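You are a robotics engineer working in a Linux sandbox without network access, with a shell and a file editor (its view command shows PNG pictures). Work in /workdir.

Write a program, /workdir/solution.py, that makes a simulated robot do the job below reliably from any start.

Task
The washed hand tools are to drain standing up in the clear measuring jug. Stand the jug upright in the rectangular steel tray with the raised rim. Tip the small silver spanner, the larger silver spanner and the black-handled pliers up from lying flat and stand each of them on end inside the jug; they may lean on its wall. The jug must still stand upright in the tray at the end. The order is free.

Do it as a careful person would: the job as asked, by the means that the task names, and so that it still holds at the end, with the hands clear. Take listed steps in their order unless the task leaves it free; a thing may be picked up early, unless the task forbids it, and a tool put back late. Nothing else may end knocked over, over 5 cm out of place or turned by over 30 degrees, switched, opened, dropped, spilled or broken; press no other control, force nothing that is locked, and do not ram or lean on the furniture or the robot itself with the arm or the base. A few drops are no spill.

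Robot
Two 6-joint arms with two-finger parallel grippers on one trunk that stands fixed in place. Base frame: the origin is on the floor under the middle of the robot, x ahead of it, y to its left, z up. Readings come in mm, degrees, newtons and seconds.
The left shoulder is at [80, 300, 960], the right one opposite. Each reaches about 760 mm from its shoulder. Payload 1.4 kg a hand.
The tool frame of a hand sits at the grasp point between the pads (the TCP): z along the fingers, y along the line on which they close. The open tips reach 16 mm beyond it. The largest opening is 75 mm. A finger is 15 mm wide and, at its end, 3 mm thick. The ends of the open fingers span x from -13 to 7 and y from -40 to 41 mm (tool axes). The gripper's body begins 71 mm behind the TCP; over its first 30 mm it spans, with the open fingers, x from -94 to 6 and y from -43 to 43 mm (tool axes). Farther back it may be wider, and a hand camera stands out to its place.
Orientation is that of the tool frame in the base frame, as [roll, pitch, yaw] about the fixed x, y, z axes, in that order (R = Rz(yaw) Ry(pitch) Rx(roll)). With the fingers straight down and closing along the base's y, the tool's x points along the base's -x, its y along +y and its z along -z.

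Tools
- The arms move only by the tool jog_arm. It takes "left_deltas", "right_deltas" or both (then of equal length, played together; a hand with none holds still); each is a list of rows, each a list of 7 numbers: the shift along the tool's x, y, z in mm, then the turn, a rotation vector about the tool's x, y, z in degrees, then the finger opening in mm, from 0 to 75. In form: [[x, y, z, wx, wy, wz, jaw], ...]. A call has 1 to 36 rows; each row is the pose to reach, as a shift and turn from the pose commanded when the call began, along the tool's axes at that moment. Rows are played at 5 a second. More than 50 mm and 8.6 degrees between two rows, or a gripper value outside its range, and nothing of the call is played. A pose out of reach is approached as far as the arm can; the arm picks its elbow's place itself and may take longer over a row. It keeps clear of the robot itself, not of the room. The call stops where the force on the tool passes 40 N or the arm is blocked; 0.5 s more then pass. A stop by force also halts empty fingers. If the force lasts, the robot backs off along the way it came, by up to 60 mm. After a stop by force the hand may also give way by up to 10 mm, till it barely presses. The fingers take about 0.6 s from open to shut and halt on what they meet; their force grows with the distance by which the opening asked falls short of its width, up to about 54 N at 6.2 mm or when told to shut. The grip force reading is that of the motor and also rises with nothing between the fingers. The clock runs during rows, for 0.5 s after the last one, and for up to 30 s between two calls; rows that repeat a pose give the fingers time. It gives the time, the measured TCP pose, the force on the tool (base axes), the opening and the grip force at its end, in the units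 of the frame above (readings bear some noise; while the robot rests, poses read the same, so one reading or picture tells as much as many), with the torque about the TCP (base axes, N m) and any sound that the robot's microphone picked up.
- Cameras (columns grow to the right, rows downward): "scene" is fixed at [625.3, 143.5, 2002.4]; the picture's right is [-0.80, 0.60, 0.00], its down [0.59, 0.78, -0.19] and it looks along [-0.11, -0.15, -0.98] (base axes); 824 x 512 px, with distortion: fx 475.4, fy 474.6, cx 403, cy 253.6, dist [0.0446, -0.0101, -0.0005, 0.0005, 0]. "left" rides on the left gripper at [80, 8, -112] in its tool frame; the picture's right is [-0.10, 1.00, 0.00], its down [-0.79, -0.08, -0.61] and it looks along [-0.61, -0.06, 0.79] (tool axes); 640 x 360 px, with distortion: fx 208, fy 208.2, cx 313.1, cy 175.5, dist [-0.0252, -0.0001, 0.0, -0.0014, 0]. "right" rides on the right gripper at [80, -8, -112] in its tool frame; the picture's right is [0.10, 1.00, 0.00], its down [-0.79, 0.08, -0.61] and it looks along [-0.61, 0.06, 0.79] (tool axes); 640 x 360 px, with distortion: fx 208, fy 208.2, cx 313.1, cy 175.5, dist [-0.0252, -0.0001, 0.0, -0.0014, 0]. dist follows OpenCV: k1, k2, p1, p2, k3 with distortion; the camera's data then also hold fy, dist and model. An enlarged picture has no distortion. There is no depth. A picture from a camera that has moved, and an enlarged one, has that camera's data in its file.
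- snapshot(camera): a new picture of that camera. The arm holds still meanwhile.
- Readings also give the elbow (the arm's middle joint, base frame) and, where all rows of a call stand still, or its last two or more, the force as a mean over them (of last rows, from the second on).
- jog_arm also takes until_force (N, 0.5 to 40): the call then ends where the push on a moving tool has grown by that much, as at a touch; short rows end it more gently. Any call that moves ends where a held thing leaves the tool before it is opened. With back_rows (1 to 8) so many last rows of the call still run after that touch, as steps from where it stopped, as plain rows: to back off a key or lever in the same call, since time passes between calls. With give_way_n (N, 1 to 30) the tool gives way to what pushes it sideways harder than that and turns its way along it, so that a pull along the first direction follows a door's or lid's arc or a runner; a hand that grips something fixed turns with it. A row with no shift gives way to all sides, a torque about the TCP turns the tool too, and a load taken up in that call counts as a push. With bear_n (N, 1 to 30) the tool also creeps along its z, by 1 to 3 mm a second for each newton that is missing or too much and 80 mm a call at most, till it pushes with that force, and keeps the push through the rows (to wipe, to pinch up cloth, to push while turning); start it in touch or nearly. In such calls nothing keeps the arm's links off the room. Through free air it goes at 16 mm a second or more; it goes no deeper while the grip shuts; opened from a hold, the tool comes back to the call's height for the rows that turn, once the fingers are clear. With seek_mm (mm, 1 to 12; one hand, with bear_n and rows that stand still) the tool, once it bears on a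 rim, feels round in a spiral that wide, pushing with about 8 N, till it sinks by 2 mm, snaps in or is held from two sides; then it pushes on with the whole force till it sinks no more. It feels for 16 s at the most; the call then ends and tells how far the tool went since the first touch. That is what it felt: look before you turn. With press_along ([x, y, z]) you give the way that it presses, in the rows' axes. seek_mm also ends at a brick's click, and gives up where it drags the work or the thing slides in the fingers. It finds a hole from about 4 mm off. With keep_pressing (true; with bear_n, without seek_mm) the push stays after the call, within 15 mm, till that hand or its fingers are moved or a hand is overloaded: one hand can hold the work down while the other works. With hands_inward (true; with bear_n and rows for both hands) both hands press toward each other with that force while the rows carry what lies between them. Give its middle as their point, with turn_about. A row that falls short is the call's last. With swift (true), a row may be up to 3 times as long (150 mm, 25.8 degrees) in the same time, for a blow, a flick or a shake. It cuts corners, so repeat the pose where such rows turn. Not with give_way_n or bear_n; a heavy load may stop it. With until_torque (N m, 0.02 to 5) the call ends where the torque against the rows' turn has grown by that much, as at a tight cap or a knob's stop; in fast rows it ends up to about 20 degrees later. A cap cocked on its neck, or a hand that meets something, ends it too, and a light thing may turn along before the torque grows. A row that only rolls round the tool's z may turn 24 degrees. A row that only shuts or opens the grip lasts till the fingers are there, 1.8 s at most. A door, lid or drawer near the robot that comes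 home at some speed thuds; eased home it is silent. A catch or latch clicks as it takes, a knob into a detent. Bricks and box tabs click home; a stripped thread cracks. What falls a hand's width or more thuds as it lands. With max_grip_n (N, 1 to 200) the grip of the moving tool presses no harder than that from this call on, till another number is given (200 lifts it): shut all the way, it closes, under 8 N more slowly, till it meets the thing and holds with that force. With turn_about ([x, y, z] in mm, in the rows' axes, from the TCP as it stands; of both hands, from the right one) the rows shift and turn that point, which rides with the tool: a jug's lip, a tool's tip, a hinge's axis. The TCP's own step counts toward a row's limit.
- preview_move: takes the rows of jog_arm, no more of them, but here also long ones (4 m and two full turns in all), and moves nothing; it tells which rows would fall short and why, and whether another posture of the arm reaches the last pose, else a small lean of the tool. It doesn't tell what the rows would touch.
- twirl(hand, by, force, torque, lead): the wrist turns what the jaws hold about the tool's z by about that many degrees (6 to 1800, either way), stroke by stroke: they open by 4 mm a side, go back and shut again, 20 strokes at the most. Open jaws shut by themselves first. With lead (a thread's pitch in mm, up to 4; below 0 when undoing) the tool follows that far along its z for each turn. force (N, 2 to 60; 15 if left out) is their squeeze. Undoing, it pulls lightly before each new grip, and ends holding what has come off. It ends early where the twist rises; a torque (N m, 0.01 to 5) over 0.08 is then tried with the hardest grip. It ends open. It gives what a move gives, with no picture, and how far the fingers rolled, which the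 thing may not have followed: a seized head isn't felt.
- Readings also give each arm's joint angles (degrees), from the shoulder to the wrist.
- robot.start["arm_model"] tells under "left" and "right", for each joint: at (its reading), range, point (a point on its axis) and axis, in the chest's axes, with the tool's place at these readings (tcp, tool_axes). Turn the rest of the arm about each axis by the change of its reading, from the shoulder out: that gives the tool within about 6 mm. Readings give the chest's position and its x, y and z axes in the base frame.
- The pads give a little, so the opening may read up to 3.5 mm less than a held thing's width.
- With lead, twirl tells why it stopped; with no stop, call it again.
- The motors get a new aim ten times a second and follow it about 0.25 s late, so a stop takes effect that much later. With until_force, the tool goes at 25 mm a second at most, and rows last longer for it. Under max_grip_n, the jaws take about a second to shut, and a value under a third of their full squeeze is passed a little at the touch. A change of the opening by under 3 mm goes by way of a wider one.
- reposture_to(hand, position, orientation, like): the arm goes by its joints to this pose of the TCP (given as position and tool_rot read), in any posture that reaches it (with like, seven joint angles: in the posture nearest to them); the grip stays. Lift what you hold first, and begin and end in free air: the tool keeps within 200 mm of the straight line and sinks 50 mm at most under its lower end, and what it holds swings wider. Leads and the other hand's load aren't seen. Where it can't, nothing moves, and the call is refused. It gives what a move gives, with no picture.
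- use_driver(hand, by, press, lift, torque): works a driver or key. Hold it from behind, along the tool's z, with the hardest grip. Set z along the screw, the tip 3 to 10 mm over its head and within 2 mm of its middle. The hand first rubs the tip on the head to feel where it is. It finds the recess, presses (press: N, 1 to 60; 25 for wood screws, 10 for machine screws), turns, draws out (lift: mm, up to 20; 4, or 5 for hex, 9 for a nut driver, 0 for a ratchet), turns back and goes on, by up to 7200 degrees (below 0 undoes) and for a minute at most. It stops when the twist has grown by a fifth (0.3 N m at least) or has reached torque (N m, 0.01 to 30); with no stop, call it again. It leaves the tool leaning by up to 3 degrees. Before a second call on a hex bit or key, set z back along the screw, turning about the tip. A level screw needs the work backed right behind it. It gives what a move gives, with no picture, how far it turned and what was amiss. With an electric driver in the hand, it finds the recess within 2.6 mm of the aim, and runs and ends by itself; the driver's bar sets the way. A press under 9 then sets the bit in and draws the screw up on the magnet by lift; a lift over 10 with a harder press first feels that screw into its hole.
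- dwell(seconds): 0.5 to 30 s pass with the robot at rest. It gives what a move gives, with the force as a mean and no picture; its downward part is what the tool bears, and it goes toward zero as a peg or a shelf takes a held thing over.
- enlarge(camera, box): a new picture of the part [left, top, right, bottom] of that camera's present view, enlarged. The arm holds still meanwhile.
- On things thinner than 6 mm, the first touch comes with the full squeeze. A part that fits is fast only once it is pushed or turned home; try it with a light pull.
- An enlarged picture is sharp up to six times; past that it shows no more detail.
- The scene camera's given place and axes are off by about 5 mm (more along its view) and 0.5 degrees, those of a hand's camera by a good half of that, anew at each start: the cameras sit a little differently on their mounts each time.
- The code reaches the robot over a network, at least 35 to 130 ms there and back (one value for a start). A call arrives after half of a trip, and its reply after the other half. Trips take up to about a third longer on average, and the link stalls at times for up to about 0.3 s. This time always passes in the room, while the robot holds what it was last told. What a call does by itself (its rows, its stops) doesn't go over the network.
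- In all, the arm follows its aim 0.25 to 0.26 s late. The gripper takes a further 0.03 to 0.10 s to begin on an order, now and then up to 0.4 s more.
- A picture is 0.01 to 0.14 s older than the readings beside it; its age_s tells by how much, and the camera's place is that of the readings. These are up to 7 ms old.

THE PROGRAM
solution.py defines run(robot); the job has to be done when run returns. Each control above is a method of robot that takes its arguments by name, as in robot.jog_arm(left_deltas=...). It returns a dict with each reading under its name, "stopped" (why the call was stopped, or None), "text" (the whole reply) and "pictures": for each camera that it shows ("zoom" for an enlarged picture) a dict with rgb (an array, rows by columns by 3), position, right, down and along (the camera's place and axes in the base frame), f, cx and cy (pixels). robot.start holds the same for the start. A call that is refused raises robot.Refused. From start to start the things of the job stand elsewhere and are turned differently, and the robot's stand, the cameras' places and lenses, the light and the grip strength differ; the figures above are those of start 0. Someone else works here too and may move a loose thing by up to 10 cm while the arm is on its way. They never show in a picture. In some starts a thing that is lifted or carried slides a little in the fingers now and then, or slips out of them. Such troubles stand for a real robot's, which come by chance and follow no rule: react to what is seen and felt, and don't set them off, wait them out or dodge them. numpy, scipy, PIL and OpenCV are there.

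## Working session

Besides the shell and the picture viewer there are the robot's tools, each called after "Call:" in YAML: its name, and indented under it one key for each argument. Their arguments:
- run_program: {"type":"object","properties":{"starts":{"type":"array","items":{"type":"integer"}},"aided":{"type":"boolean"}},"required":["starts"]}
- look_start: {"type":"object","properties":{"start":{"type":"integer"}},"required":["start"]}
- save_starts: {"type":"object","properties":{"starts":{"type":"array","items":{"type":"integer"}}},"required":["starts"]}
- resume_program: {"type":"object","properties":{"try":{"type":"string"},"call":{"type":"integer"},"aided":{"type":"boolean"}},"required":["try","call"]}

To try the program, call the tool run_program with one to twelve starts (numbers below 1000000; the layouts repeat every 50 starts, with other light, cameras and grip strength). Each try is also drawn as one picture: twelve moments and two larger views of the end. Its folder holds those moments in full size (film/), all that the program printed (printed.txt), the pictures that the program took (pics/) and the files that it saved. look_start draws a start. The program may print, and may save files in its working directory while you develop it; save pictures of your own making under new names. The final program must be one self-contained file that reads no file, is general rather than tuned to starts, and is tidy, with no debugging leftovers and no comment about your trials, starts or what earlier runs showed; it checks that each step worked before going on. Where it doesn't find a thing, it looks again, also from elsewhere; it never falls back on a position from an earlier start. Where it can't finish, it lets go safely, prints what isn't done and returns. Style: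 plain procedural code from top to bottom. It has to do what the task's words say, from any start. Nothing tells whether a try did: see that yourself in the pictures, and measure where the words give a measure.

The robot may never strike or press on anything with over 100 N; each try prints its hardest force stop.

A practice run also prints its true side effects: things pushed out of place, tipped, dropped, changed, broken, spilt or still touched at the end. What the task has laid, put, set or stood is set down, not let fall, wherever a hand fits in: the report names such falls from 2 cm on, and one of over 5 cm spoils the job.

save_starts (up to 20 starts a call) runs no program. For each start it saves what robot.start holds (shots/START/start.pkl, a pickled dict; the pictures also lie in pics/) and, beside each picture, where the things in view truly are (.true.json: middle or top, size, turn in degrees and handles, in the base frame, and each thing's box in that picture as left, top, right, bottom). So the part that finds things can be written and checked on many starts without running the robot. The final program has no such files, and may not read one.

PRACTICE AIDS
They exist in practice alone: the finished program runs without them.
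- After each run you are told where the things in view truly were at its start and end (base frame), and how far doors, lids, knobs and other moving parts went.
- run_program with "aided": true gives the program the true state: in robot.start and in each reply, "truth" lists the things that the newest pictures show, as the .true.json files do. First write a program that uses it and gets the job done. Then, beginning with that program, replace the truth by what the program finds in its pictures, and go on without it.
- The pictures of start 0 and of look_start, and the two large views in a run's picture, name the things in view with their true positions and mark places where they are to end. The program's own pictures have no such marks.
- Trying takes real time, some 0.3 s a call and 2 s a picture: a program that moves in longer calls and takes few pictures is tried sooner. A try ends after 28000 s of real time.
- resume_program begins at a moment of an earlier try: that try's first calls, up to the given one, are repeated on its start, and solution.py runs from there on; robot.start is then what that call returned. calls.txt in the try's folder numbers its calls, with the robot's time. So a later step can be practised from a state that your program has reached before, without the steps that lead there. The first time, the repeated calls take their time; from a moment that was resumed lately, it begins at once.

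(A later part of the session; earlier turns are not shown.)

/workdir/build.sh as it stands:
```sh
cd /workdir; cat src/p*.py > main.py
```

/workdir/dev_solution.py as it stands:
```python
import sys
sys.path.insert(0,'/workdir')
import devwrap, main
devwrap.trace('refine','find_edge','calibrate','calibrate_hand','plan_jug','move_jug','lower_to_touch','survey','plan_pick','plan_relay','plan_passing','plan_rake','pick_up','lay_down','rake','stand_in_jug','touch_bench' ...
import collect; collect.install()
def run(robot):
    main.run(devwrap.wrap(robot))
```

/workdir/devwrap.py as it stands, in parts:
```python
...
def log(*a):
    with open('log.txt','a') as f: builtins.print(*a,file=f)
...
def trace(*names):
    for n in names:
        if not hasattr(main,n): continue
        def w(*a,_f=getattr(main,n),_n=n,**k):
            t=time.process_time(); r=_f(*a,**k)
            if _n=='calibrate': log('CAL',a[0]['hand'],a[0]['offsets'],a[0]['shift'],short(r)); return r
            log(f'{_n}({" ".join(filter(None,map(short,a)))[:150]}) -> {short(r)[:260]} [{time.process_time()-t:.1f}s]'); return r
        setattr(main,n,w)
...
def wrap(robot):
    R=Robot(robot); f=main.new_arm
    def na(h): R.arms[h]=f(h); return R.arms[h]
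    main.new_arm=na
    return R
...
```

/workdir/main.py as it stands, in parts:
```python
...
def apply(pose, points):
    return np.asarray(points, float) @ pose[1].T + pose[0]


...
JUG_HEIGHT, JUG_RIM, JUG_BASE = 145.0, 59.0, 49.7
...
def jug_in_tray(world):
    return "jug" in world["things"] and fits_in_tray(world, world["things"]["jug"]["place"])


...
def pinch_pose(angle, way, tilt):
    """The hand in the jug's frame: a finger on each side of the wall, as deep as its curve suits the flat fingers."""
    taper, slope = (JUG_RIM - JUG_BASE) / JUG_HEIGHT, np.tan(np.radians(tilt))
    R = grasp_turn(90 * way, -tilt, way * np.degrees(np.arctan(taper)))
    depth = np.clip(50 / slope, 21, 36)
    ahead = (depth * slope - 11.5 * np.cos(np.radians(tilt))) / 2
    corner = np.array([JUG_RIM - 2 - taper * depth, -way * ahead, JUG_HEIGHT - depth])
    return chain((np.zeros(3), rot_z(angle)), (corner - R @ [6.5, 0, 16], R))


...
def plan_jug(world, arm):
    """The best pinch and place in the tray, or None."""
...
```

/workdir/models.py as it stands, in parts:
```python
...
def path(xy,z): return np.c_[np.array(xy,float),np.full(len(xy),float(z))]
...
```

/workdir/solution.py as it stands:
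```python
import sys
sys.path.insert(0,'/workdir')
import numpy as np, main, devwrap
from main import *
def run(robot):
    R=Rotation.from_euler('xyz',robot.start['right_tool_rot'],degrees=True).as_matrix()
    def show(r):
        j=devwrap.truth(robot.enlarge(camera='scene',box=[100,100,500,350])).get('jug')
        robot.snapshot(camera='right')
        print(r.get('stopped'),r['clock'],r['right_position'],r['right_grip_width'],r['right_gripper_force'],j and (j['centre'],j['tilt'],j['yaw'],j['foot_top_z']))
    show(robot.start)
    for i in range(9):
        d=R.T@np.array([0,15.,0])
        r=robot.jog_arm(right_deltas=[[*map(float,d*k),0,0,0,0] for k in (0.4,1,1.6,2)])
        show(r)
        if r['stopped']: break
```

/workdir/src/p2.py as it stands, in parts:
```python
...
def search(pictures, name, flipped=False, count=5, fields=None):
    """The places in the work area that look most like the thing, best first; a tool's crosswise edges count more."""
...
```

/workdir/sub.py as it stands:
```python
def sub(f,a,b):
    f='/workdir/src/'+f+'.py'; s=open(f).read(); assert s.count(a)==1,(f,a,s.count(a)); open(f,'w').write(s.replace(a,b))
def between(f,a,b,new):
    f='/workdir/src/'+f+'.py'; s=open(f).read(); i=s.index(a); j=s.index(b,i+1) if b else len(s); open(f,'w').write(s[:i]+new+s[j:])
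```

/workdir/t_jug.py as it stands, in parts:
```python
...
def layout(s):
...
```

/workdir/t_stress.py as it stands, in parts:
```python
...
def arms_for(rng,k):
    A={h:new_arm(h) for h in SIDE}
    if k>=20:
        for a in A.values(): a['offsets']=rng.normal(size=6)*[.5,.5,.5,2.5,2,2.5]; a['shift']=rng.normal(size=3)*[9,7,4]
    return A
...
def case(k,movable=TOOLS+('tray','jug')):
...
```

```bash
cd /workdir; cat > t_pinch.py <<'E'
from t_stress import *
import collections, main
tl=[];bad=[]
f=main.plan_jug
def g(w,a):
    p=f(w,a)
    if p: tl.append((round(np.degrees(np.arccos(-p[0][1][2,2]))),round(JUG_HEIGHT-apply(p[0],[6.5,0,16])[2])))
    return p
import t_stress; t_stress.plan_jug=g
for k in range(int(sys.argv[1]),int(sys.argv[2])):
    w,A,n=case(k,('jug','jug','tray'))
    if w is None: bad.append((k,n[0],n[1].round(),n[2].round()))
print(sorted(collections.Counter(tl).items())); print(bad)
E
python t_pinch.py 0 20 & python t_pinch.py 20 120; wait; cp main.py /tmp/new_main.py; cp keep/solution_v9.py main.py; python t_pinch.py 0 20 & python t_pinch.py 20 120; wait; sh build.sh; cp dev_solution.py solution.py
```

```text
[((34, 36), 4), ((44, 36), 11), ((54, 36), 1), ((61, 28), 2), ((67, 21), 2)]
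[]
[((34, 36), 6), ((44, 36), 69), ((54, 36), 7), ((61, 28), 12), ((67, 21), 5)]
[(29, 'tray', array([ 538., -317.,  -68.]), array([640., 104., 176.]))]
[((44, 21), 13), ((54, 21), 3), ((61, 21), 2), ((67, 21), 2)]
[]
[((34, 21), 3), ((44, 21), 63), ((54, 21), 15), ((61, 21), 14), ((67, 21), 4)]
[(29, 'tray', array([ 538., -317.,  -68.]), array([640., 104., 176.]))]
```

```bash
cd /workdir; cat > exp_jug.py <<'E'
import sys
sys.path.insert(0,'/workdir')
import devwrap, main, numpy as np
devwrap.trace('plan_jug','move_jug','lower_to_touch','still_there','carry_jug','best_find','refine')
main.not_done=lambda world: [] if main.jug_in_tray(world) else ['jug']
def run(robot):
    main.run(devwrap.wrap(robot))
E
cp exp_jug.py solution.py
cat > t_jlog.py <<'E'
import sys,glob,re,numpy as np
for f in sorted(glob.glob(f'runs/{sys.argv[1]}*/log.txt')):
    L=open(f).read().split('\n'); on=False; ws=[]; o=[]
    for l in L:
        if l.startswith('plan_jug') and 'None' not in l: on=True; ws=[]; o.append(l.split('->')[1][:60])
        if not on: continue
        m=re.search(r' w([\d.-]+)/0 g([\d.]+)',l)
        if m: ws.append(float(m[1]))
        m=re.search(r'jug\[\S+',l)
        if m and 'enlarge' in l and (not o or o[-1]!=m[0]): o.append(m[0])
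        if 'stopped' in l: o.append(l[l.index('stopped'):][:70])
        if l.startswith('move_jug'): o.append(str(ws[:5]+ws[-1:])+l.split('->')[1][:30])
    print(f.split('/')[1],*o)
E
```

```text
(no output)
```

Call:
run_program:
  starts: [36,12,29,3,73,120]
  aided: true

```text
start 36: the program ran to its end; ended at 119 s after 71 calls; force stops 0; side effects: none; picture: runs/057_start36/film.png
truly, at the start (base frame, mm): measuring jug middle [507.0, -307.0, 972.0], turned -56.0 degrees; drying tray top [496.0, -2.0, 901.0], turned 38.0 degrees; spanner middle [445.0, 434.0, 903.0], turned 129.0 degrees; oil jug top [499.0, -295.0, 904.0], turned -56.0 degrees; spanner middle [516.0, 253.0, 904.0], turned 71.0 degrees; circlip pliers middle [600.0, 350.0, 905.0], turned -90.0 degrees; pliers handle middle [570.0, 369.0, 906.0], turned to -0.0 degrees (shut 0.0, open 14.0); steel tongs middle [516.0, -636.0, 908.0], turned -90.0 degrees; spanners drawer middle [560.0, -300.0, 740.0], slid to 0.0 (shut 0.0, open 400.0); drying tray middle [496.0, -2.0, 909.0], turned 38.0 degrees; bearings drawer middle [560.0, -300.0, 624.0], slid to 0.0 (shut 0.0, open 400.0); steel parts dish middle [730.0, -480.0, 921.0], turned -90.0 degrees
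truly, at the end (base frame, mm): measuring jug middle [505.0, -22.0, 976.0], turned -62.0 degrees; drying tray top [496.0, -2.0, 901.0], turned 38.0 degrees; spanner middle [445.0, 434.0, 903.0], turned 129.0 degrees; oil jug top [499.0, -9.0, 908.0], turned -62.0 degrees; spanner middle [516.0, 253.0, 904.0], turned 71.0 degrees; circlip pliers middle [600.0, 350.0, 905.0], turned -90.0 degrees; steel tongs middle [516.0, -636.0, 908.0], turned -90.0 degrees
truly, parts that move: pliers handle turns from 0 (shut) to 14 (open) degrees: -0 at the start, -0 to -0 on the way, -0 at the end; spanners drawer slides from 0 (shut) to 400 (open) mm: 0 at the start, 0 to 0 on the way, 0 at the end; bearings drawer slides from 0 (shut) to 400 (open) mm: 0 at the start, 0 to 0 on the way, 0 at the end; bolted input shaft turns from 0 (shut) to 360 (open) degrees: 0 at the start, 0 to 0 on the way, 0 at the end; heater dial turns from 0 (shut) to 90 (open) degrees: 0 at the start, 0 to 0 on the way, 0 at the end; bolt shank slides from 0 (shut) to 63 (open) mm: 0 at the start, 0 to 0 on the way, 0 at the end
The jug stands in the tray with all three tools in it.

start 12: the program ran to its end; ended at 121 s after 74 calls; force stops 0; side effects: none; picture: runs/057_start12/film.png
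truly, at the start (base frame, mm): measuring jug middle [520.0, -276.0, 972.0], turned -21.0 degrees; drying tray top [560.0, 101.0, 901.0], turned -101.0 degrees; spanner middle [421.0, 448.0, 903.0], turned 142.0 degrees; oil jug top [506.0, -271.0, 904.0], turned -21.0 degrees; spanner middle [602.0, 322.0, 904.0], turned 23.0 degrees; circlip pliers middle [616.0, 485.0, 905.0], turned -90.0 degrees; steel tongs middle [516.0, -586.0, 908.0], turned -90.0 degrees; drying tray middle [560.0, 101.0, 909.0], turned -101.0 degrees; spanners drawer middle [560.0, -250.0, 740.0], slid to 0.0 (shut 0.0, open 400.0); pliers handle middle [586.0, 503.0, 906.0], turned to -0.0 degrees (shut 0.0, open 14.0); bearings drawer middle [560.0, -250.0, 624.0], slid to 0.0 (shut 0.0, open 400.0); steel parts dish middle [730.0, -430.0, 921.0], turned -90.0 degrees; neutral switch middle [739.0, 204.0, 910.0], turned -135.0 degrees
truly, at the end (base frame, mm): measuring jug middle [589.0, 94.0, 976.0], turned -38.0 degrees; drying tray top [560.0, 101.0, 901.0], turned -101.0 degrees; spanner middle [421.0, 448.0, 903.0], turned 142.0 degrees; oil jug top [577.0, 104.0, 908.0], turned -38.0 degrees; spanner middle [602.0, 322.0, 904.0], turned 23.0 degrees; circlip pliers middle [616.0, 485.0, 905.0], turned -90.0 degrees; steel tongs middle [516.0, -586.0, 908.0], turned -90.0 degrees
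truly, parts that move: spanners drawer slides from 0 (shut) to 400 (open) mm: 0 at the start, 0 to 0 on the way, 0 at the end; pliers handle turns from 0 (shut) to 14 (open) degrees: -0 at the start, -0 to -0 on the way, -0 at the end; bearings drawer slides from 0 (shut) to 400 (open) mm: 0 at the start, 0 to 0 on the way, 0 at the end; bolted input shaft turns from 0 (shut) to 360 (open) degrees: 0 at the start, 0 to 0 on the way, 0 at the end; heater dial turns from 0 (shut) to 90 (open) degrees: 0 at the start, 0 to 0 on the way, 0 at the end; bolt shank slides from 0 (shut) to 63 (open) mm: 0 at the start, 0 to 0 on the way, 0 at the end; inner mounting bolt turns from 0 (shut) to 14283 (open) degrees: 0 at the start, 0 to 0 on the way, 0 at the end
The jug stands in the tray with all three tools in it.

start 29: the program ran to its end; ended at 119 s after 74 calls; force stops 0; side effects: none; picture: runs/057_start29/film.png
truly, at the start (base frame, mm): measuring jug middle [612.0, -339.0, 972.0], turned 179.0 degrees; drying tray top [599.0, 94.0, 901.0], turned 124.0 degrees; spanner middle [505.0, 339.0, 903.0], turned -81.0 degrees; oil jug top [627.0, -339.0, 904.0], turned 179.0 degrees; spanner middle [630.0, 350.0, 904.0], turned -90.0 degrees; circlip pliers middle [707.0, 448.0, 905.0], turned 95.0 degrees; drying tray middle [599.0, 94.0, 909.0], turned 124.0 degrees; pliers handle middle [739.0, 432.0, 906.0], turned to -0.0 degrees (shut 0.0, open 14.0); spanners drawer middle [660.0, -300.0, 740.0], slid to 0.0 (shut 0.0, open 400.0); cross screwdriver middle [680.0, -430.0, 730.0], turned -90.0 degrees; bearings drawer middle [660.0, -300.0, 624.0], slid to 0.0 (shut 0.0, open 400.0)
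truly, at the end (base frame, mm): measuring jug middle [605.0, 112.0, 976.0], turned -60.0 degrees; drying tray top [599.0, 94.0, 901.0], turned 124.0 degrees; spanner middle [505.0, 339.0, 903.0], turned -81.0 degrees; oil jug top [598.0, 125.0, 908.0], turned -60.0 degrees; spanner middle [630.0, 350.0, 904.0], turned -90.0 degrees; circlip pliers middle [707.0, 448.0, 905.0], turned 95.0 degrees
truly, parts that move: pliers handle turns from 0 (shut) to 14 (open) degrees: -0 at the start, -0 to -0 on the way, -0 at the end; spanners drawer slides from 0 (shut) to 400 (open) mm: 0 at the start, 0 to 0 on the way, 0 at the end; bearings drawer slides from 0 (shut) to 400 (open) mm: 0 at the start, 0 to 0 on the way, 0 at the end; bolted input shaft turns from 0 (shut) to 360 (open) degrees: 0 at the start, 0 to 0 on the way, 0 at the end; bolt shank slides from 0 (shut) to 42 (open) mm: 0 at the start, 0 to 0 on the way, 0 at the end; outer mounting bolt turns from 0 (shut) to 9474 (open) degrees: 0 at the start, 0 to 0 on the way, 0 at the end
The jug stands in the tray with all three tools in it.

start 3: the program ran to its end; ended at 123 s after 76 calls; force stops 0; side effects: none; picture: runs/057_start3/film.png
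truly, at the start (base frame, mm): measuring jug middle [546.0, -357.0, 972.0], turned -99.0 degrees; drying tray top [636.0, -96.0, 901.0], turned -74.0 degrees; spanner middle [512.0, 139.0, 903.0], turned -125.0 degrees; oil jug top [548.0, -343.0, 904.0], turned -99.0 degrees; spanner middle [594.0, 333.0, 904.0], turned -82.0 degrees; circlip pliers middle [724.0, 162.0, 905.0], turned 84.0 degrees; steel tongs middle [616.0, -736.0, 908.0], turned -90.0 degrees; pliers handle middle [752.0, 140.0, 906.0], turned to -0.0 degrees (shut 0.0, open 14.0); spanners drawer middle [660.0, -400.0, 740.0], slid to 0.0 (shut 0.0, open 400.0); inspection cover middle [600.0, 660.0, 904.0], turned -90.0 degrees
truly, at the end (base frame, mm): measuring jug middle [615.0, -76.0, 976.0], turned -99.0 degrees; drying tray top [636.0, -96.0, 901.0], turned -74.0 degrees; spanner middle [512.0, 139.0, 903.0], turned -125.0 degrees; oil jug top [617.0, -61.0, 908.0], turned -99.0 degrees; spanner middle [594.0, 333.0, 904.0], turned -82.0 degrees; circlip pliers middle [724.0, 162.0, 905.0], turned 84.0 degrees
truly, parts that move: pliers handle turns from 0 (shut) to 14 (open) degrees: -0 at the start, -0 to -0 on the way, -0 at the end; spanners drawer slides from 0 (shut) to 400 (open) mm: 0 at the start, 0 to 0 on the way, 0 at the end; bolted input shaft turns from 0 (shut) to 360 (open) degrees: 0 at the start, 0 to 0 on the way, 0 at the end; bearings drawer slides from 0 (shut) to 400 (open) mm: 0 at the start, 0 to 0 on the way, 0 at the end
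The jug stands in the tray with all three tools in it.

start 73: the program ran to its end; ended at 121 s after 75 calls; force stops 0; side effects: none; picture: runs/057_start73/film.png
truly, at the start (base frame, mm): measuring jug middle [505.0, -320.0, 972.0], turned 117.0 degrees; drying tray top [505.0, -5.0, 901.0], turned 1.0 degrees; spanner middle [466.0, 493.0, 903.0], turned -95.0 degrees; oil jug top [512.0, -333.0, 904.0], turned 117.0 degrees; spanner middle [530.0, 350.0, 904.0], turned -90.0 degrees; circlip pliers middle [600.0, 350.0, 905.0], turned -90.0 degrees; pliers handle middle [570.0, 369.0, 906.0], turned to -0.0 degrees (shut 0.0, open 14.0); spanners drawer middle [560.0, -300.0, 740.0], slid to 0.0 (shut 0.0, open 400.0); drying tray middle [505.0, -5.0, 909.0], turned 1.0 degrees; bearings drawer middle [560.0, -300.0, 624.0], slid to 0.0 (shut 0.0, open 400.0); steel tongs middle [516.0, -636.0, 908.0], turned -90.0 degrees
truly, at the end (base frame, mm): measuring jug middle [501.0, -21.0, 976.0], turned -107.0 degrees; drying tray top [505.0, -5.0, 901.0], turned 1.0 degrees; spanner middle [466.0, 493.0, 903.0], turned -95.0 degrees; oil jug top [505.0, -7.0, 908.0], turned -107.0 degrees; spanner middle [530.0, 350.0, 904.0], turned -90.0 degrees; circlip pliers middle [600.0, 350.0, 905.0], turned -90.0 degrees; steel tongs middle [516.0, -636.0, 908.0], turned -90.0 degrees; inspection cover middle [500.0, 760.0, 904.0], turned -90.0 degrees
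truly, parts that move: pliers handle turns from 0 (shut) to 14 (open) degrees: -0 at the start, -0 to -0 on the way, -0 at the end; spanners drawer slides from 0 (shut) to 400 (open) mm: 0 at the start, 0 to 0 on the way, 0 at the end; bearings drawer slides from 0 (shut) to 400 (open) mm: 0 at the start, 0 to 0 on the way, 0 at the end; bolted input shaft turns from 0 (shut) to 360 (open) degrees: 0 at the start, 0 to 0 on the way, 0 at the end; bolt shank slides from 0 (shut) to 42 (open) mm: 0 at the start, 0 to 0 on the way, 0 at the end; outer mounting bolt turns from 0 (shut) to 9474 (open) degrees: 0 at the start, 0 to 0 on the way, 0 at the end; heater dial turns from 0 (shut) to 90 (open) degrees: 0 at the start, 0 to 0 on the way, 0 at the end
The jug stands in the tray with all three tools in it.

start 120: the program ran to its end; ended at 112 s after 71 calls; force stops 0; side effects: none; picture: runs/057_start120/film.png
truly, at the start (base frame, mm): measuring jug middle [579.0, -238.0, 972.0], turned 13.0 degrees; drying tray top [421.0, 113.0, 901.0], turned 97.0 degrees; spanner middle [389.0, 473.0, 903.0], turned -55.0 degrees; oil jug top [565.0, -241.0, 904.0], turned 13.0 degrees; spanner middle [487.0, 469.0, 904.0], turned -100.0 degrees; circlip pliers middle [569.0, 373.0, 905.0], turned 90.0 degrees; drying tray middle [421.0, 113.0, 909.0], turned 97.0 degrees; steel tongs middle [466.0, -586.0, 908.0], turned -90.0 degrees; pliers handle middle [599.0, 355.0, 906.0], turned to -0.0 degrees (shut 0.0, open 14.0); neutral switch middle [689.0, 204.0, 910.0], turned -135.0 degrees; heater dial middle [555.0, -718.0, 936.0], turned to 0.0 degrees (shut 0.0, open 90.0); breather middle [692.0, 183.0, 907.0], turned 37.0 degrees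; pump drive gear middle [711.0, 254.0, 907.0], turned -96.0 degrees; washer middle [690.0, 162.0, 901.0], turned -90.0 degrees; pump ring gear middle [716.0, 254.0, 907.0], turned -95.0 degrees; spanners drawer middle [510.0, -250.0, 740.0], slid to 0.0 (shut 0.0, open 400.0)
truly, at the end (base frame, mm): measuring jug middle [444.0, 111.0, 976.0], turned 10.0 degrees; drying tray top [421.0, 113.0, 901.0], turned 97.0 degrees; spanner middle [389.0, 473.0, 903.0], turned -55.0 degrees; oil jug top [429.0, 108.0, 908.0], turned 10.0 degrees; spanner middle [487.0, 469.0, 904.0], turned -100.0 degrees; circlip pliers middle [569.0, 373.0, 905.0], turned 90.0 degrees; steel tongs middle [466.0, -586.0, 908.0], turned -90.0 degrees; inspection cover middle [450.0, 810.0, 904.0], turned -90.0 degrees
truly, parts that move: pliers handle turns from 0 (shut) to 14 (open) degrees: -0 at the start, -0 to -0 on the way, -0 at the end; heater dial turns from 0 (shut) to 90 (open) degrees: 0 at the start, 0 to 0 on the way, 0 at the end; spanners drawer slides from 0 (shut) to 400 (open) mm: 0 at the start, 0 to 0 on the way, 0 at the end; bolted input shaft turns from 0 (shut) to 360 (open) degrees: 0 at the start, 0 to 0 on the way, 0 at the end; bolt shank slides from 0 (shut) to 42 (open) mm: 0 at the start, 0 to 0 on the way, 0 at the end; bearings drawer slides from 0 (shut) to 400 (open) mm: 0 at the start, 0 to 0 on the way, 0 at the end; inner mounting bolt turns from 0 (shut) to 14283 (open) degrees: 0 at the start, 0 to 0 on the way, 0 at the end
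The jug stands in the tray with all three tools in it.
```

```bash
cd /workdir; python t_jlog.py 057; awk '/plan_jug/{p=1} p{print} /move_jug/{exit}' runs/057_start36/log.txt | sed 's/ small.*//' | cut -c1-170
```

```text
057_start12  (([ 37.9 -42.9 130.7],.),[554.7 101.2 338.3]) [0.7s] jug[520,-276,972]y-21t0z900 jug[577,84,1003]y-36t4z926 [4.9, 4.9, 4.9, 4.9, 4.9, 4.9] None [0.3s] jug[589,94,976]y-38t0z904
057_start120  (([ 16.4 -53.7 125. ],.),[430.2 111.8 13.6]) [0.7s] jug[579,-238,972]y13t0z900 jug[439,104,1011]y11t2z935 [5.8, 5.8, 5.8, 5.8, 5.8, 5.8] None [0.3s] jug[444,111,976]y10t0z904
057_start29  (([-29.2 -49.4 136. ],.),[597.7 106.6 269.8]) [0.4s] jug[612,-339,972]y179t0z900 jug[600,87,1009]y-83t9z921 [9.6, 6.1, 6.1, 5.6, 5.6, 5.6] None [0.3s] jug[605,112,976]y-60t0z904
057_start3  (([-30.6 -48.1 123.6],.),[610.4 -59.6 260.7]) [0.4s] jug[546,-357,972]y-99t0z900 jug[607,-80,1012]y-100t1z938 [9.8, 9.7, 9.7, 9.7, 9.7, 9.7] None [0.3s] jug[615,-76,976]y-99t0z904
057_start36  (([ 33.8 -44.8 125. ],.),[501.8  0.7 303.9]) [0.5s] jug[507,-307,972]y-56t0z900 jug[502,-26,1014]y-62t1z941 [5.1, 4.9, 4.9, 4.9, 4.9, 4.9] None [0.2s] jug[505,-22,976]y-62t0z904
057_start73  (([ 22. -51.7 125. ],.),[493.9 -8.6 246.7]) [0.5s] jug[505,-320,972]y117t0z900 jug[496,-26,1016]y-107t1z942 [5.5, 5.4, 5.4, 5.4, 5.4, 5.4] None [0.3s] jug[501,-21,976]y-107t0z904
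plan_jug(right) -> (([ 33.8 -44.8 125. ],.),[501.8  0.7 303.9]) [0.5s]
  #46 t84.8 r n19 err [-1. -0.6 4.9] [-0. -0.8 0.1] at [ 485.4 -347.2 1105. ] F[0.4, -0.3, 2.0] w50.3/50 g0.1 
  #47 enlarge scene jug[507,-307,972]y-56t0z900
refine(pic jug [ 504.6 -293.8 303.9]) -> (0.68,[ 504.6 -293.8 304. ]) [0.1s]
still_there(right jug) -> True [0.1s]
  #48 t87.8 r n11 err [ 0.5 0. -2. ] [0.1 0.4 0.2] at [ 486.8 -347.3 1023.1] F[3.1, -0.8, 1.3] w50.3/50 g0.0 
  #49 t89.1 r n1 err [ 0.8 -1.3 -1.5] [ 0.1 0.1 -0.1] at [ 487.8 -348. 1023.6] F[2.4, 0.1, 0.8] w5.1/0 g53.6 
  #50 t91.5 r n9 err [-6.1 -0.4 -9.1] [0.1 2. 0.1] at [ 480.3 -347.3 1059.9] F[-5.0, -0.4, -4.8] w4.9/0 g53.2 
  #51 t92.4 r n1 err [-5.5 -0.1 -8.4] [0.1 2. 0.1] at [ 480.6 -347.3 1068. ] F[-8.1, -0.3, -7.9] w4.9/0 g52.8 
  #52 t97.2 r n21 err [-3.7 -3.6 -6.4] [-1.  2.1 0.8] at [ 479.9 -55.8 1070.5] F[-3.9, -4.5, -5.7] w4.9/0 g53.0 
  #53 enlarge scene jug[502,-26,1014]y-62t1z941
refine(pic tray [501.8  0.7 37.8]) -> (0.90,[501.9  0.7 37.8]) [0.0s]
still_there(right tray) -> True [0.1s]
  #54 t99.6 r n8 err [ -2.8 -1.2 -14.1] [-1.5 2.9 0.7] at [ 480.3 -53.3 1041.4] F[4.7, 3.3, 1.4] w4.9/0 g52.8 
  #55 t100.5 r n1 err [ -3.2 -1.3 -14.4] [-1.5 2.9 0.7] at [ 480.  -53.5 1037.5] F[4.1, 4.5, 1.6] w4.9/0 g52.9 
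  #56 t101.3 r n1 err [ -2.5 -0.7 -13.2] [-1.4 2.7 0.8] at [ 480.9 -53.1 1035.3] F[4.9, 6.3, 1.9] w4.9/0 g53.0 
  #57 t102.2 r n1 err [ -2.8 -0.6 -10.2] [-1.  2.3 0.8] at [ 480.8 -53.2 1033.6] F[8.3, 7.2, 4.5] w4.9/0 g53.2 
  #58 t103.0 r n1 err [-2.2 -0.5 -7.4] [-0.7 1.8 0.8] at [ 481.2 -52.9 1031.8] F[2.5, 3.1, 2.0] w4.9/0 g52.8 
  #59 t103.9 r n1 err [-1.9 -0.3 -4.1] [-0.5 1.4 0.6] at [ 481.6 -52.9 1031.6] F[4.3, 4.9, 4.3] w4.9/0 g52.6 
  #60 t104.9 r n1 err [-2.1 -1.5 -0.4] [-0.3 1.  0.5] at [ 481.4 -54.5 1031.6] F[6.8, 8.0, 5.8] w4.9/0 g53.3 
  #61 t105.8 r n1 err [-3.1 -1.7 3.2] [-0.1 0.8 0.6] at [ 480.6 -54. 1031.6] F[3.0, 3.8, 4.4] w4.9/0 g53.4 
  #62 t106.6 r n1 err [-3.6 -2.1 7.1] [0.1 0.5 0.6] at [ 480.2 -54.4 1030.9] F[3.8, 2.9, 5.4] w4.9/0 g53.4 
lower_to_touch(right 1008.58 5) -> True [0.0s]
carry_jug(right ([ 33.8 -44.8 125. ],.) [501.8  0.7 303.9]) -> None [0.1s]
  #63 t107.7 r n1 err [-2. -1.6 2.9] [0.2 0.2 0.6] at [ 481.6 -53.9 1026.5] F[0.5, 0.3, 1.3] w30.0/30 g0.0 
  #64 t110.5 r n11 err [ 1.4 -0.6 -5.9] [-0.4 0.8 -0. ] at [ 485.  -53. 1092.1] F[7.2, 5.5, 5.8] w30.0/30 g0.1 
move_jug(right ([ 33.8 -44.8 125. ],.) [501.8  0.7 303.9]) -> None [0.2s]
```

```bash
cd /workdir; python - <<'E'
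from sub import *
sub('p6','np.clip(50 / slope, 21, 36)','np.clip(62 / slope, 21, 36)')
E
sh build.sh; python t_pinch.py 0 20 & python t_pinch.py 20 120; wait; cat > t_pinch2.py <<'E'
from t_stress import *
for k in range(20):
    w=layout(k); A=arms_for(np.random.default_rng(0),0)
    if k==3: w['things']['tray']['place']=np.array([636,-96,-74.])
    p=plan_jug(w,A['right']); print(k,round(np.degrees(np.arccos(-p[0][1][2,2]))),end='; ')
E
python t_pinch2.py
```

```text
[((34, 36), 4), ((44, 36), 11), ((54, 36), 3)]
[(8, '', array([ 719., -379.,  145.]), array([573., -16., 116.])), (9, '', array([ 538., -317.,  -68.]), array([652.,  22., 110.]))]
[((34, 36), 6), ((44, 36), 69), ((54, 36), 17)]
[(28, 'jug', array([ 690., -401.,  178.]), array([573., -16., 116.])), (29, 'tray', array([ 538., -317.,  -68.]), array([640., 104., 176.])), (30, 'tray', array([ 539., -280.,   68.]), array([ 622.,   66., -202.])), (49, 'jug', array([ 572., -364., -133.]), array([652.,  22., 110.])), (68, 'tray', array([ 719., -379.,  145.]), array([618.,  44., 125.])), (69, 'jug', array([ 605., -310.,  -12.]), array([652.,  22., 110.])), (89, 'jug', array([ 613., -262.,  -71.]), array([652.,  22., 110.])), (109, 'jug', array([ 582., -296.,  -12.]), array([652.,  22., 110.]))]
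0 44; 1 44; 2 44; 3 54; 4 44; 5 34; 6 34; 7 44; Traceback (most recent call last):
  File "/workdir/t_pinch2.py", line 5, in <module>
    p=plan_jug(w,A['right']); print(k,round(np.degrees(np.arccos(-p[0][1][2,2]))),end='; ')
                                                                  ~^^^
TypeError: 'NoneType' object is not subscriptable
```

```bash
cd /workdir; python - <<'E'
from sub import *
sub('p6','np.clip(62 / slope, 21, 36)','np.clip(50 / slope, 21, 36)')
E
sh build.sh; cp dev_solution.py solution.py; cp -r src src_v10
```

```text
(no output)
```

Call:
run_program:
  starts: [35,36,86,87,88,89,8,9]
  aided: true

```text
start 35: the program ran to its end; ended at 377 s after 267 calls; force stops 0; side effects: none; picture: runs/058_start35/film.png
truly, at the start (base frame, mm): measuring jug middle [557.0, -274.0, 972.0], turned -39.0 degrees; drying tray top [512.0, 13.0, 901.0], turned -93.0 degrees; spanner middle [390.0, 276.0, 903.0], turned 110.0 degrees; oil jug top [546.0, -265.0, 904.0], turned -39.0 degrees; spanner middle [480.0, 300.0, 904.0], turned -90.0 degrees; circlip pliers middle [576.0, 283.0, 905.0], turned 80.0 degrees; pliers handle middle [602.0, 259.0, 906.0], turned to -0.0 degrees (shut 0.0, open 14.0); steel tongs middle [466.0, -686.0, 908.0], turned -90.0 degrees; drying tray middle [512.0, 13.0, 909.0], turned -93.0 degrees; spanners drawer middle [510.0, -350.0, 740.0], slid to 0.0 (shut 0.0, open 400.0)
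truly, at the end (base frame, mm): measuring jug middle [525.0, -4.0, 976.0], turned -44.0 degrees; spanner middle [549.0, -5.0, 977.0], turned -7.0 degrees; spanner middle [531.0, 4.0, 984.0], turned -68.0 degrees; circlip pliers middle [512.0, -5.0, 990.0], turned 175.0 degrees; inspection cover middle [450.0, 710.0, 904.0], turned -90.0 degrees; steel tongs middle [466.0, -686.0, 908.0], turned -90.0 degrees
truly, parts that move: pliers handle turns from 0 (shut) to 14 (open) degrees: -0 at the start, -0 to 1.1 on the way, 1.1 at the end; spanners drawer slides from 0 (shut) to 400 (open) mm: 0 at the start, 0 to 0 on the way, 0 at the end; bolted input shaft turns from 0 (shut) to 360 (open) degrees: 0 at the start, 0 to 0 on the way, 0 at the end; bolt shank slides from 0 (shut) to 63 (open) mm: 0 at the start, 0 to 0 on the way, 0 at the end; bearings drawer slides from 0 (shut) to 400 (open) mm: 0 at the start, 0 to 0 on the way, 0 at the end; inner mounting bolt turns from 0 (shut) to 14283 (open) degrees: 0 at the start, 0 to 0 on the way, 0 at the end
The jug stands in the tray with all three tools in it.

start 36: the program ran to its end; ended at 445 s after 287 calls; force stops 0; side effects: none; picture: runs/058_start36/film.png
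truly, at the start (base frame, mm): measuring jug middle [507.0, -307.0, 972.0], turned -56.0 degrees; drying tray top [496.0, -2.0, 901.0], turned 38.0 degrees; spanner middle [445.0, 434.0, 903.0], turned 129.0 degrees; oil jug top [499.0, -295.0, 904.0], turned -56.0 degrees; spanner middle [516.0, 253.0, 904.0], turned 71.0 degrees; circlip pliers middle [600.0, 350.0, 905.0], turned -90.0 degrees; pliers handle middle [570.0, 369.0, 906.0], turned to -0.0 degrees (shut 0.0, open 14.0); steel tongs middle [516.0, -636.0, 908.0], turned -90.0 degrees; spanners drawer middle [560.0, -300.0, 740.0], slid to 0.0 (shut 0.0, open 400.0); drying tray middle [496.0, -2.0, 909.0], turned 38.0 degrees; bearings drawer middle [560.0, -300.0, 624.0], slid to 0.0 (shut 0.0, open 400.0); steel parts dish middle [730.0, -480.0, 921.0], turned -90.0 degrees
truly, at the end (base frame, mm): measuring jug middle [508.0, -27.0, 976.0], turned -64.0 degrees; drying tray top [496.0, -2.0, 901.0], turned 38.0 degrees; spanner middle [534.0, -30.0, 977.0], turned -16.0 degrees; oil jug top [502.0, -14.0, 908.0], turned -64.0 degrees; spanner middle [509.0, -46.0, 991.0], turned 109.0 degrees; circlip pliers middle [518.0, -32.0, 995.0], turned 171.0 degrees; steel tongs middle [516.0, -636.0, 908.0], turned -90.0 degrees; inspection cover middle [500.0, 760.0, 904.0], turned -90.0 degrees
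truly, parts that move: pliers handle turns from 0 (shut) to 14 (open) degrees: -0 at the start, -0 to 0.4 on the way, -0 at the end; spanners drawer slides from 0 (shut) to 400 (open) mm: 0 at the start, 0 to 0 on the way, 0 at the end; bearings drawer slides from 0 (shut) to 400 (open) mm: 0 at the start, 0 to 0 on the way, 0 at the end; bolted input shaft turns from 0 (shut) to 360 (open) degrees: 0 at the start, 0 to 0 on the way, 0 at the end; heater dial turns from 0 (shut) to 90 (open) degrees: 0 at the start, 0 to 0 on the way, 0 at the end; inner mounting bolt turns from 0 (shut) to 14283 (open) degrees: 0 at the start, 0 to 0 on the way, 0 at the end; bolt shank slides from 0 (shut) to 63 (open) mm: 0 at the start, 0 to 0 on the way, 0 at the end
Looking again: the pliers slipped out of the fingers.
The jug stands in the tray with all three tools in it.

start 86: the program ran to its end; ended at 550 s after 384 calls; force stops 0; side effects: none; picture: runs/058_start86/film.png
truly, at the start (base frame, mm): measuring jug middle [507.0, -307.0, 972.0], turned -56.0 degrees; drying tray top [496.0, -2.0, 901.0], turned 38.0 degrees; spanner middle [445.0, 434.0, 903.0], turned 129.0 degrees; oil jug top [499.0, -295.0, 904.0], turned -56.0 degrees; spanner middle [516.0, 253.0, 904.0], turned 71.0 degrees; circlip pliers middle [600.0, 350.0, 905.0], turned -90.0 degrees; pliers handle middle [570.0, 369.0, 906.0], turned to -0.0 degrees (shut 0.0, open 14.0); steel tongs middle [516.0, -636.0, 908.0], turned -90.0 degrees; spanners drawer middle [560.0, -300.0, 740.0], slid to 0.0 (shut 0.0, open 400.0); drying tray middle [496.0, -2.0, 909.0], turned 38.0 degrees; bearings drawer middle [560.0, -300.0, 624.0], slid to 0.0 (shut 0.0, open 400.0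); steel parts dish middle [730.0, -480.0, 921.0], turned -90.0 degrees
truly, at the end (base frame, mm): measuring jug middle [503.0, -16.0, 976.0], turned -68.0 degrees; spanner middle [493.0, 2.0, 958.0], turned 115.0 degrees; spanner middle [516.0, -43.0, 995.0], turned 123.0 degrees; circlip pliers middle [515.0, -27.0, 991.0], turned -137.0 degrees; steel tongs middle [516.0, -636.0, 908.0], turned -90.0 degrees
truly, parts that move: pliers handle turns from 0 (shut) to 14 (open) degrees: -0 at the start, -0 to 6.2 on the way, 6.2 at the end; spanners drawer slides from 0 (shut) to 400 (open) mm: 0 at the start, 0 to 0 on the way, 0 at the end; bearings drawer slides from 0 (shut) to 400 (open) mm: 0 at the start, 0 to 0 on the way, 0 at the end; bolted input shaft turns from 0 (shut) to 360 (open) degrees: 0 at the start, 0 to 0 on the way, 0 at the end; inner mounting bolt turns from 0 (shut) to 14283 (open) degrees: 0 at the start, 0 to 0 on the way, 0 at the end; bolt shank slides from 0 (shut) to 63 (open) mm: 0 at the start, 0 to 0 on the way, 0 at the end
Looking again: the jug is no longer where it was seen.
The jug stands in the tray with all three tools in it.

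start 87: the program ran to its end; ended at 519 s after 373 calls; force stops 0; side effects: none; picture: runs/058_start87/film.png
truly, at the start (base frame, mm): measuring jug middle [600.0, -168.0, 972.0], turned -52.0 degrees; drying tray top [495.0, 199.0, 901.0], turned 19.0 degrees; spanner middle [428.0, 517.0, 903.0], turned 161.0 degrees; oil jug top [591.0, -156.0, 904.0], turned -52.0 degrees; spanner middle [470.0, 383.0, 904.0], turned 166.0 degrees; circlip pliers middle [612.0, 470.0, 905.0], turned -7.0 degrees; drying tray middle [495.0, 199.0, 909.0], turned 19.0 degrees; spanners drawer middle [560.0, -250.0, 740.0], slid to 0.0 (shut 0.0, open 400.0); steel tongs middle [516.0, -586.0, 908.0], turned -90.0 degrees; pliers handle middle [590.0, 442.0, 906.0], turned to -0.0 degrees (shut 0.0, open 14.0); bearings drawer middle [560.0, -250.0, 624.0], slid to 0.0 (shut 0.0, open 400.0); neutral switch middle [739.0, 204.0, 910.0], turned -135.0 degrees; steel parts dish middle [730.0, -430.0, 921.0], turned -90.0 degrees
truly, at the end (base frame, mm): measuring jug middle [502.0, 176.0, 976.0], turned -20.0 degrees; spanner middle [516.0, 195.0, 976.0], turned 26.0 degrees; oil jug top [488.0, 181.0, 908.0], turned -20.0 degrees; spanner middle [493.0, 166.0, 985.0], turned 5.0 degrees; circlip pliers middle [499.0, 180.0, 989.0], turned -145.0 degrees; steel tongs middle [516.0, -586.0, 908.0], turned -90.0 degrees
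truly, parts that move: spanners drawer slides from 0 (shut) to 400 (open) mm: 0 at the start, 0 to 0 on the way, 0 at the end; pliers handle turns from 0 (shut) to 14 (open) degrees: -0 at the start, -0 to 5.7 on the way, -0 at the end; bearings drawer slides from 0 (shut) to 400 (open) mm: 0 at the start, 0 to 0 on the way, 0 at the end; bolted input shaft turns from 0 (shut) to 360 (open) degrees: 0 at the start, 0 to 0 on the way, 0 at the end; bolt shank slides from 0 (shut) to 42 (open) mm: 0 at the start, 0 to 0 on the way, 0 at the end; outer mounting bolt turns from 0 (shut) to 9474 (open) degrees: 0 at the start, 0 to 0 on the way, 0 at the end; bolt shank slides from 0 (shut) to 63 (open) mm: 0 at the start, 0 to 0 on the way, 0 at the end; inner mounting bolt turns from 0 (shut) to 14283 (open) degrees: 0 at the start, 0 to 0 on the way, 0 at the end
Looking again: the large spanner slipped out of the fingers.
The jug stands in the tray with all three tools in it.

start 88: the program ran to its end; ended at 492 s after 333 calls; force stops 0; side effects: none; picture: runs/058_start88/film.png
truly, at the start (base frame, mm): measuring jug middle [566.0, -268.0, 972.0], turned 107.0 degrees; drying tray top [493.0, 59.0, 901.0], turned 9.0 degrees; spanner middle [417.0, 309.0, 903.0], turned -127.0 degrees; oil jug top [570.0, -282.0, 904.0], turned 107.0 degrees; spanner middle [519.0, 293.0, 904.0], turned -93.0 degrees; circlip pliers middle [611.0, 338.0, 905.0], turned 78.0 degrees; spanners drawer middle [560.0, -350.0, 740.0], slid to 0.0 (shut 0.0, open 400.0); drying tray middle [493.0, 59.0, 909.0], turned 9.0 degrees; pliers handle middle [637.0, 314.0, 906.0], turned to -0.0 degrees (shut 0.0, open 14.0); bearings drawer middle [560.0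, -350.0, 624.0], slid to 0.0 (shut 0.0, open 400.0); steel tongs middle [516.0, -686.0, 908.0], turned -90.0 degrees
truly, at the end (base frame, mm): measuring jug middle [500.0, 76.0, 976.0], turned 91.0 degrees; drying tray top [493.0, 59.0, 901.0], turned 9.0 degrees; spanner middle [532.0, 73.0, 976.0], turned -162.0 degrees; oil jug top [500.0, 61.0, 908.0], turned 91.0 degrees; spanner middle [523.0, 52.0, 988.0], turned 148.0 degrees; circlip pliers middle [518.0, 59.0, 995.0], turned -176.0 degrees; inspection cover middle [500.0, 710.0, 904.0], turned -90.0 degrees; steel tongs middle [516.0, -686.0, 908.0], turned -90.0 degrees
truly, parts that move: spanners drawer slides from 0 (shut) to 400 (open) mm: 0 at the start, 0 to 0 on the way, 0 at the end; pliers handle turns from 0 (shut) to 14 (open) degrees: -0 at the start, -0 to 0.2 on the way, -0 at the end; bearings drawer slides from 0 (shut) to 400 (open) mm: 0 at the start, 0 to 0 on the way, 0 at the end; bolted input shaft turns from 0 (shut) to 360 (open) degrees: 0 at the start, 0 to 0 on the way, 0 at the end; bolt shank slides from 0 (shut) to 42 (open) mm: 0 at the start, 0 to 0 on the way, 0 at the end; outer mounting bolt turns from 0 (shut) to 9474 (open) degrees: 0 at the start, 0 to 0 on the way, 0 at the end; inner mounting bolt turns from 0 (shut) to 14283 (open) degrees: 0 at the start, 0 to 0 on the way, 0 at the end; bolt shank slides from 0 (shut) to 63 (open) mm: 0 at the start, 0 to 0 on the way, 0 at the end
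Looking again: the small spanner slipped out of the fingers.
The jug stands in the tray with all three tools in it.

start 89: the program ran to its end; ended at 409 s after 282 calls; force stops 0; side effects: none; picture: runs/058_start89/film.png
truly, at the start (base frame, mm): measuring jug middle [468.0, -175.0, 972.0], turned 0.0 degrees; drying tray top [481.0, 104.0, 901.0], turned 40.0 degrees; spanner middle [369.0, 464.0, 903.0], turned -103.0 degrees; oil jug top [453.0, -175.0, 904.0], turned 0.0 degrees; spanner middle [454.0, 361.0, 904.0], turned 93.0 degrees; circlip pliers middle [563.0, 451.0, 905.0], turned 72.0 degrees; steel tongs middle [466.0, -586.0, 908.0], turned -90.0 degrees; drying tray middle [481.0, 104.0, 909.0], turned 40.0 degrees; pliers handle middle [586.0, 424.0, 906.0], turned to -0.0 degrees (shut 0.0, open 14.0); neutral switch middle [689.0, 204.0, 910.0], turned -135.0 degrees; heater dial middle [555.0, -718.0, 936.0], turned to 0.0 degrees (shut 0.0, open 90.0); breather middle [692.0, 183.0, 907.0], turned 37.0 degrees; pump drive gear middle [711.0, 254.0, 907.0], turned -96.0 degrees; washer middle [690.0, 162.0, 901.0], turned -90.0 degrees; pump ring gear middle [716.0, 254.0, 907.0], turned -95.0 degrees; cap nut middle [693.0, 148.0, 904.0], turned -90.0 degrees
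truly, at the end (base frame, mm): measuring jug middle [514.0, 103.0, 976.0], turned -19.0 degrees; spanner middle [525.0, 126.0, 976.0], turned 33.0 degrees; oil jug top [500.0, 108.0, 908.0], turned -19.0 degrees; spanner middle [503.0, 70.0, 993.0], turned -83.0 degrees; circlip pliers middle [509.0, 95.0, 988.0], turned -149.0 degrees; steel tongs middle [466.0, -586.0, 908.0], turned -90.0 degrees; inspection cover middle [450.0, 810.0, 904.0], turned -90.0 degrees
truly, parts that move: pliers handle turns from 0 (shut) to 14 (open) degrees: -0 at the start, -0 to 0.1 on the way, 0 at the end; heater dial turns from 0 (shut) to 90 (open) degrees: 0 at the start, 0 to 0 on the way, 0 at the end; bolted input shaft turns from 0 (shut) to 360 (open) degrees: 0 at the start, 0 to 0 on the way, 0 at the end; spanners drawer slides from 0 (shut) to 400 (open) mm: 0 at the start, 0 to 0 on the way, 0 at the end; bearings drawer slides from 0 (shut) to 400 (open) mm: 0 at the start, 0 to 0 on the way, 0 at the end; bolt shank slides from 0 (shut) to 63 (open) mm: 0 at the start, 0 to 0 on the way, 0 at the end
Looking again: the jug is no longer where it was seen.
The jug stands in the tray with all three tools in it.

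start 8: the program ran to its end; ended at 507 s after 352 calls; force stops 0; side effects: none; picture: runs/058_start8/film.png
truly, at the start (base frame, mm): measuring jug middle [707.0, -371.0, 972.0], turned 145.0 degrees; drying tray top [573.0, -16.0, 901.0], turned 116.0 degrees; spanner middle [510.0, 298.0, 903.0], turned -70.0 degrees; oil jug top [719.0, -379.0, 904.0], turned 145.0 degrees; spanner middle [620.0, 290.0, 904.0], turned -77.0 degrees; circlip pliers middle [700.0, 250.0, 905.0], turned -90.0 degrees; pliers handle middle [670.0, 269.0, 906.0], turned to -0.0 degrees (shut 0.0, open 14.0); spanners drawer middle [660.0, -400.0, 740.0], slid to 0.0 (shut 0.0, open 400.0); drying tray middle [573.0, -16.0, 909.0], turned 116.0 degrees; bearings drawer middle [660.0, -400.0, 624.0], slid to 0.0 (shut 0.0, open 400.0); inspection cover middle [600.0, 660.0, 904.0], turned -90.0 degrees
truly, at the end (base frame, mm): measuring jug middle [574.0, -26.0, 976.0], turned -135.0 degrees; drying tray top [573.0, -16.0, 901.0], turned 116.0 degrees; spanner middle [614.0, -33.0, 977.0], turned 165.0 degrees; oil jug top [585.0, -15.0, 908.0], turned -135.0 degrees; spanner middle [601.0, -34.0, 989.0], turned 141.0 degrees; circlip pliers middle [581.0, -25.0, 987.0], turned 145.0 degrees
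truly, parts that move: pliers handle turns from 0 (shut) to 14 (open) degrees: -0 at the start, -0 to 0.5 on the way, 0 at the end; spanners drawer slides from 0 (shut) to 400 (open) mm: 0 at the start, 0 to 0 on the way, 0 at the end; bearings drawer slides from 0 (shut) to 400 (open) mm: 0 at the start, 0 to 0 on the way, 0 at the end; bolted input shaft turns from 0 (shut) to 360 (open) degrees: 0 at the start, 0 to 0 on the way, 0 at the end; bolt shank slides from 0 (shut) to 42 (open) mm: 0 at the start, 0 to 0 on the way, 0 at the end; outer mounting bolt turns from 0 (shut) to 9474 (open) degrees: 0 at the start, 0 to 0 on the way, 0 at the end
Looking again: the pliers did not show under the hand.
The jug stands in the tray with all three tools in it.

start 9: the program ran to its end; ended at 525 s after 371 calls; force stops 0; side effects: none; picture: runs/058_start9/film.png
truly, at the start (base frame, mm): measuring jug middle [543.0, -331.0, 972.0], turned -68.0 degrees; drying tray top [652.0, 22.0, 901.0], turned 110.0 degrees; spanner middle [573.0, 326.0, 903.0], turned 91.0 degrees; oil jug top [538.0, -317.0, 904.0], turned -68.0 degrees; spanner middle [630.0, 350.0, 904.0], turned -90.0 degrees; circlip pliers middle [704.0, 311.0, 905.0], turned -85.0 degrees; pliers handle middle [672.0, 327.0, 906.0], turned to -0.0 degrees (shut 0.0, open 14.0); drying tray middle [652.0, 22.0, 909.0], turned 110.0 degrees; spanners drawer middle [660.0, -300.0, 740.0], slid to 0.0 (shut 0.0, open 400.0); bearings drawer middle [660.0, -300.0, 624.0], slid to 0.0 (shut 0.0, open 400.0)
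truly, at the end (base frame, mm): measuring jug middle [673.0, 6.0, 976.0], turned -44.0 degrees; spanner middle [692.0, 2.0, 976.0], turned 152.0 degrees; spanner middle [678.0, 11.0, 984.0], turned -67.0 degrees; circlip pliers middle [660.0, 5.0, 990.0], turned 173.0 degrees
truly, parts that move: pliers handle turns from 0 (shut) to 14 (open) degrees: -0 at the start, -0 to 8.3 on the way, 1.1 at the end; spanners drawer slides from 0 (shut) to 400 (open) mm: 0 at the start, 0 to 0 on the way, 0 at the end; bearings drawer slides from 0 (shut) to 400 (open) mm: 0 at the start, 0 to 0 on the way, 0 at the end; bolted input shaft turns from 0 (shut) to 360 (open) degrees: 0 at the start, 0 to 0 on the way, 0 at the end; bolt shank slides from 0 (shut) to 63 (open) mm: 0 at the start, 0 to 0 on the way, 0 at the end; inner mounting bolt turns from 0 (shut) to 14283 (open) degrees: 0 at the start, 0 to 0 on the way, 0 at the end
Looking again: the pliers did not show under the hand.
Looking again: the pliers slipped out of the fingers.
The jug stands in the tray with all three tools in it.
```

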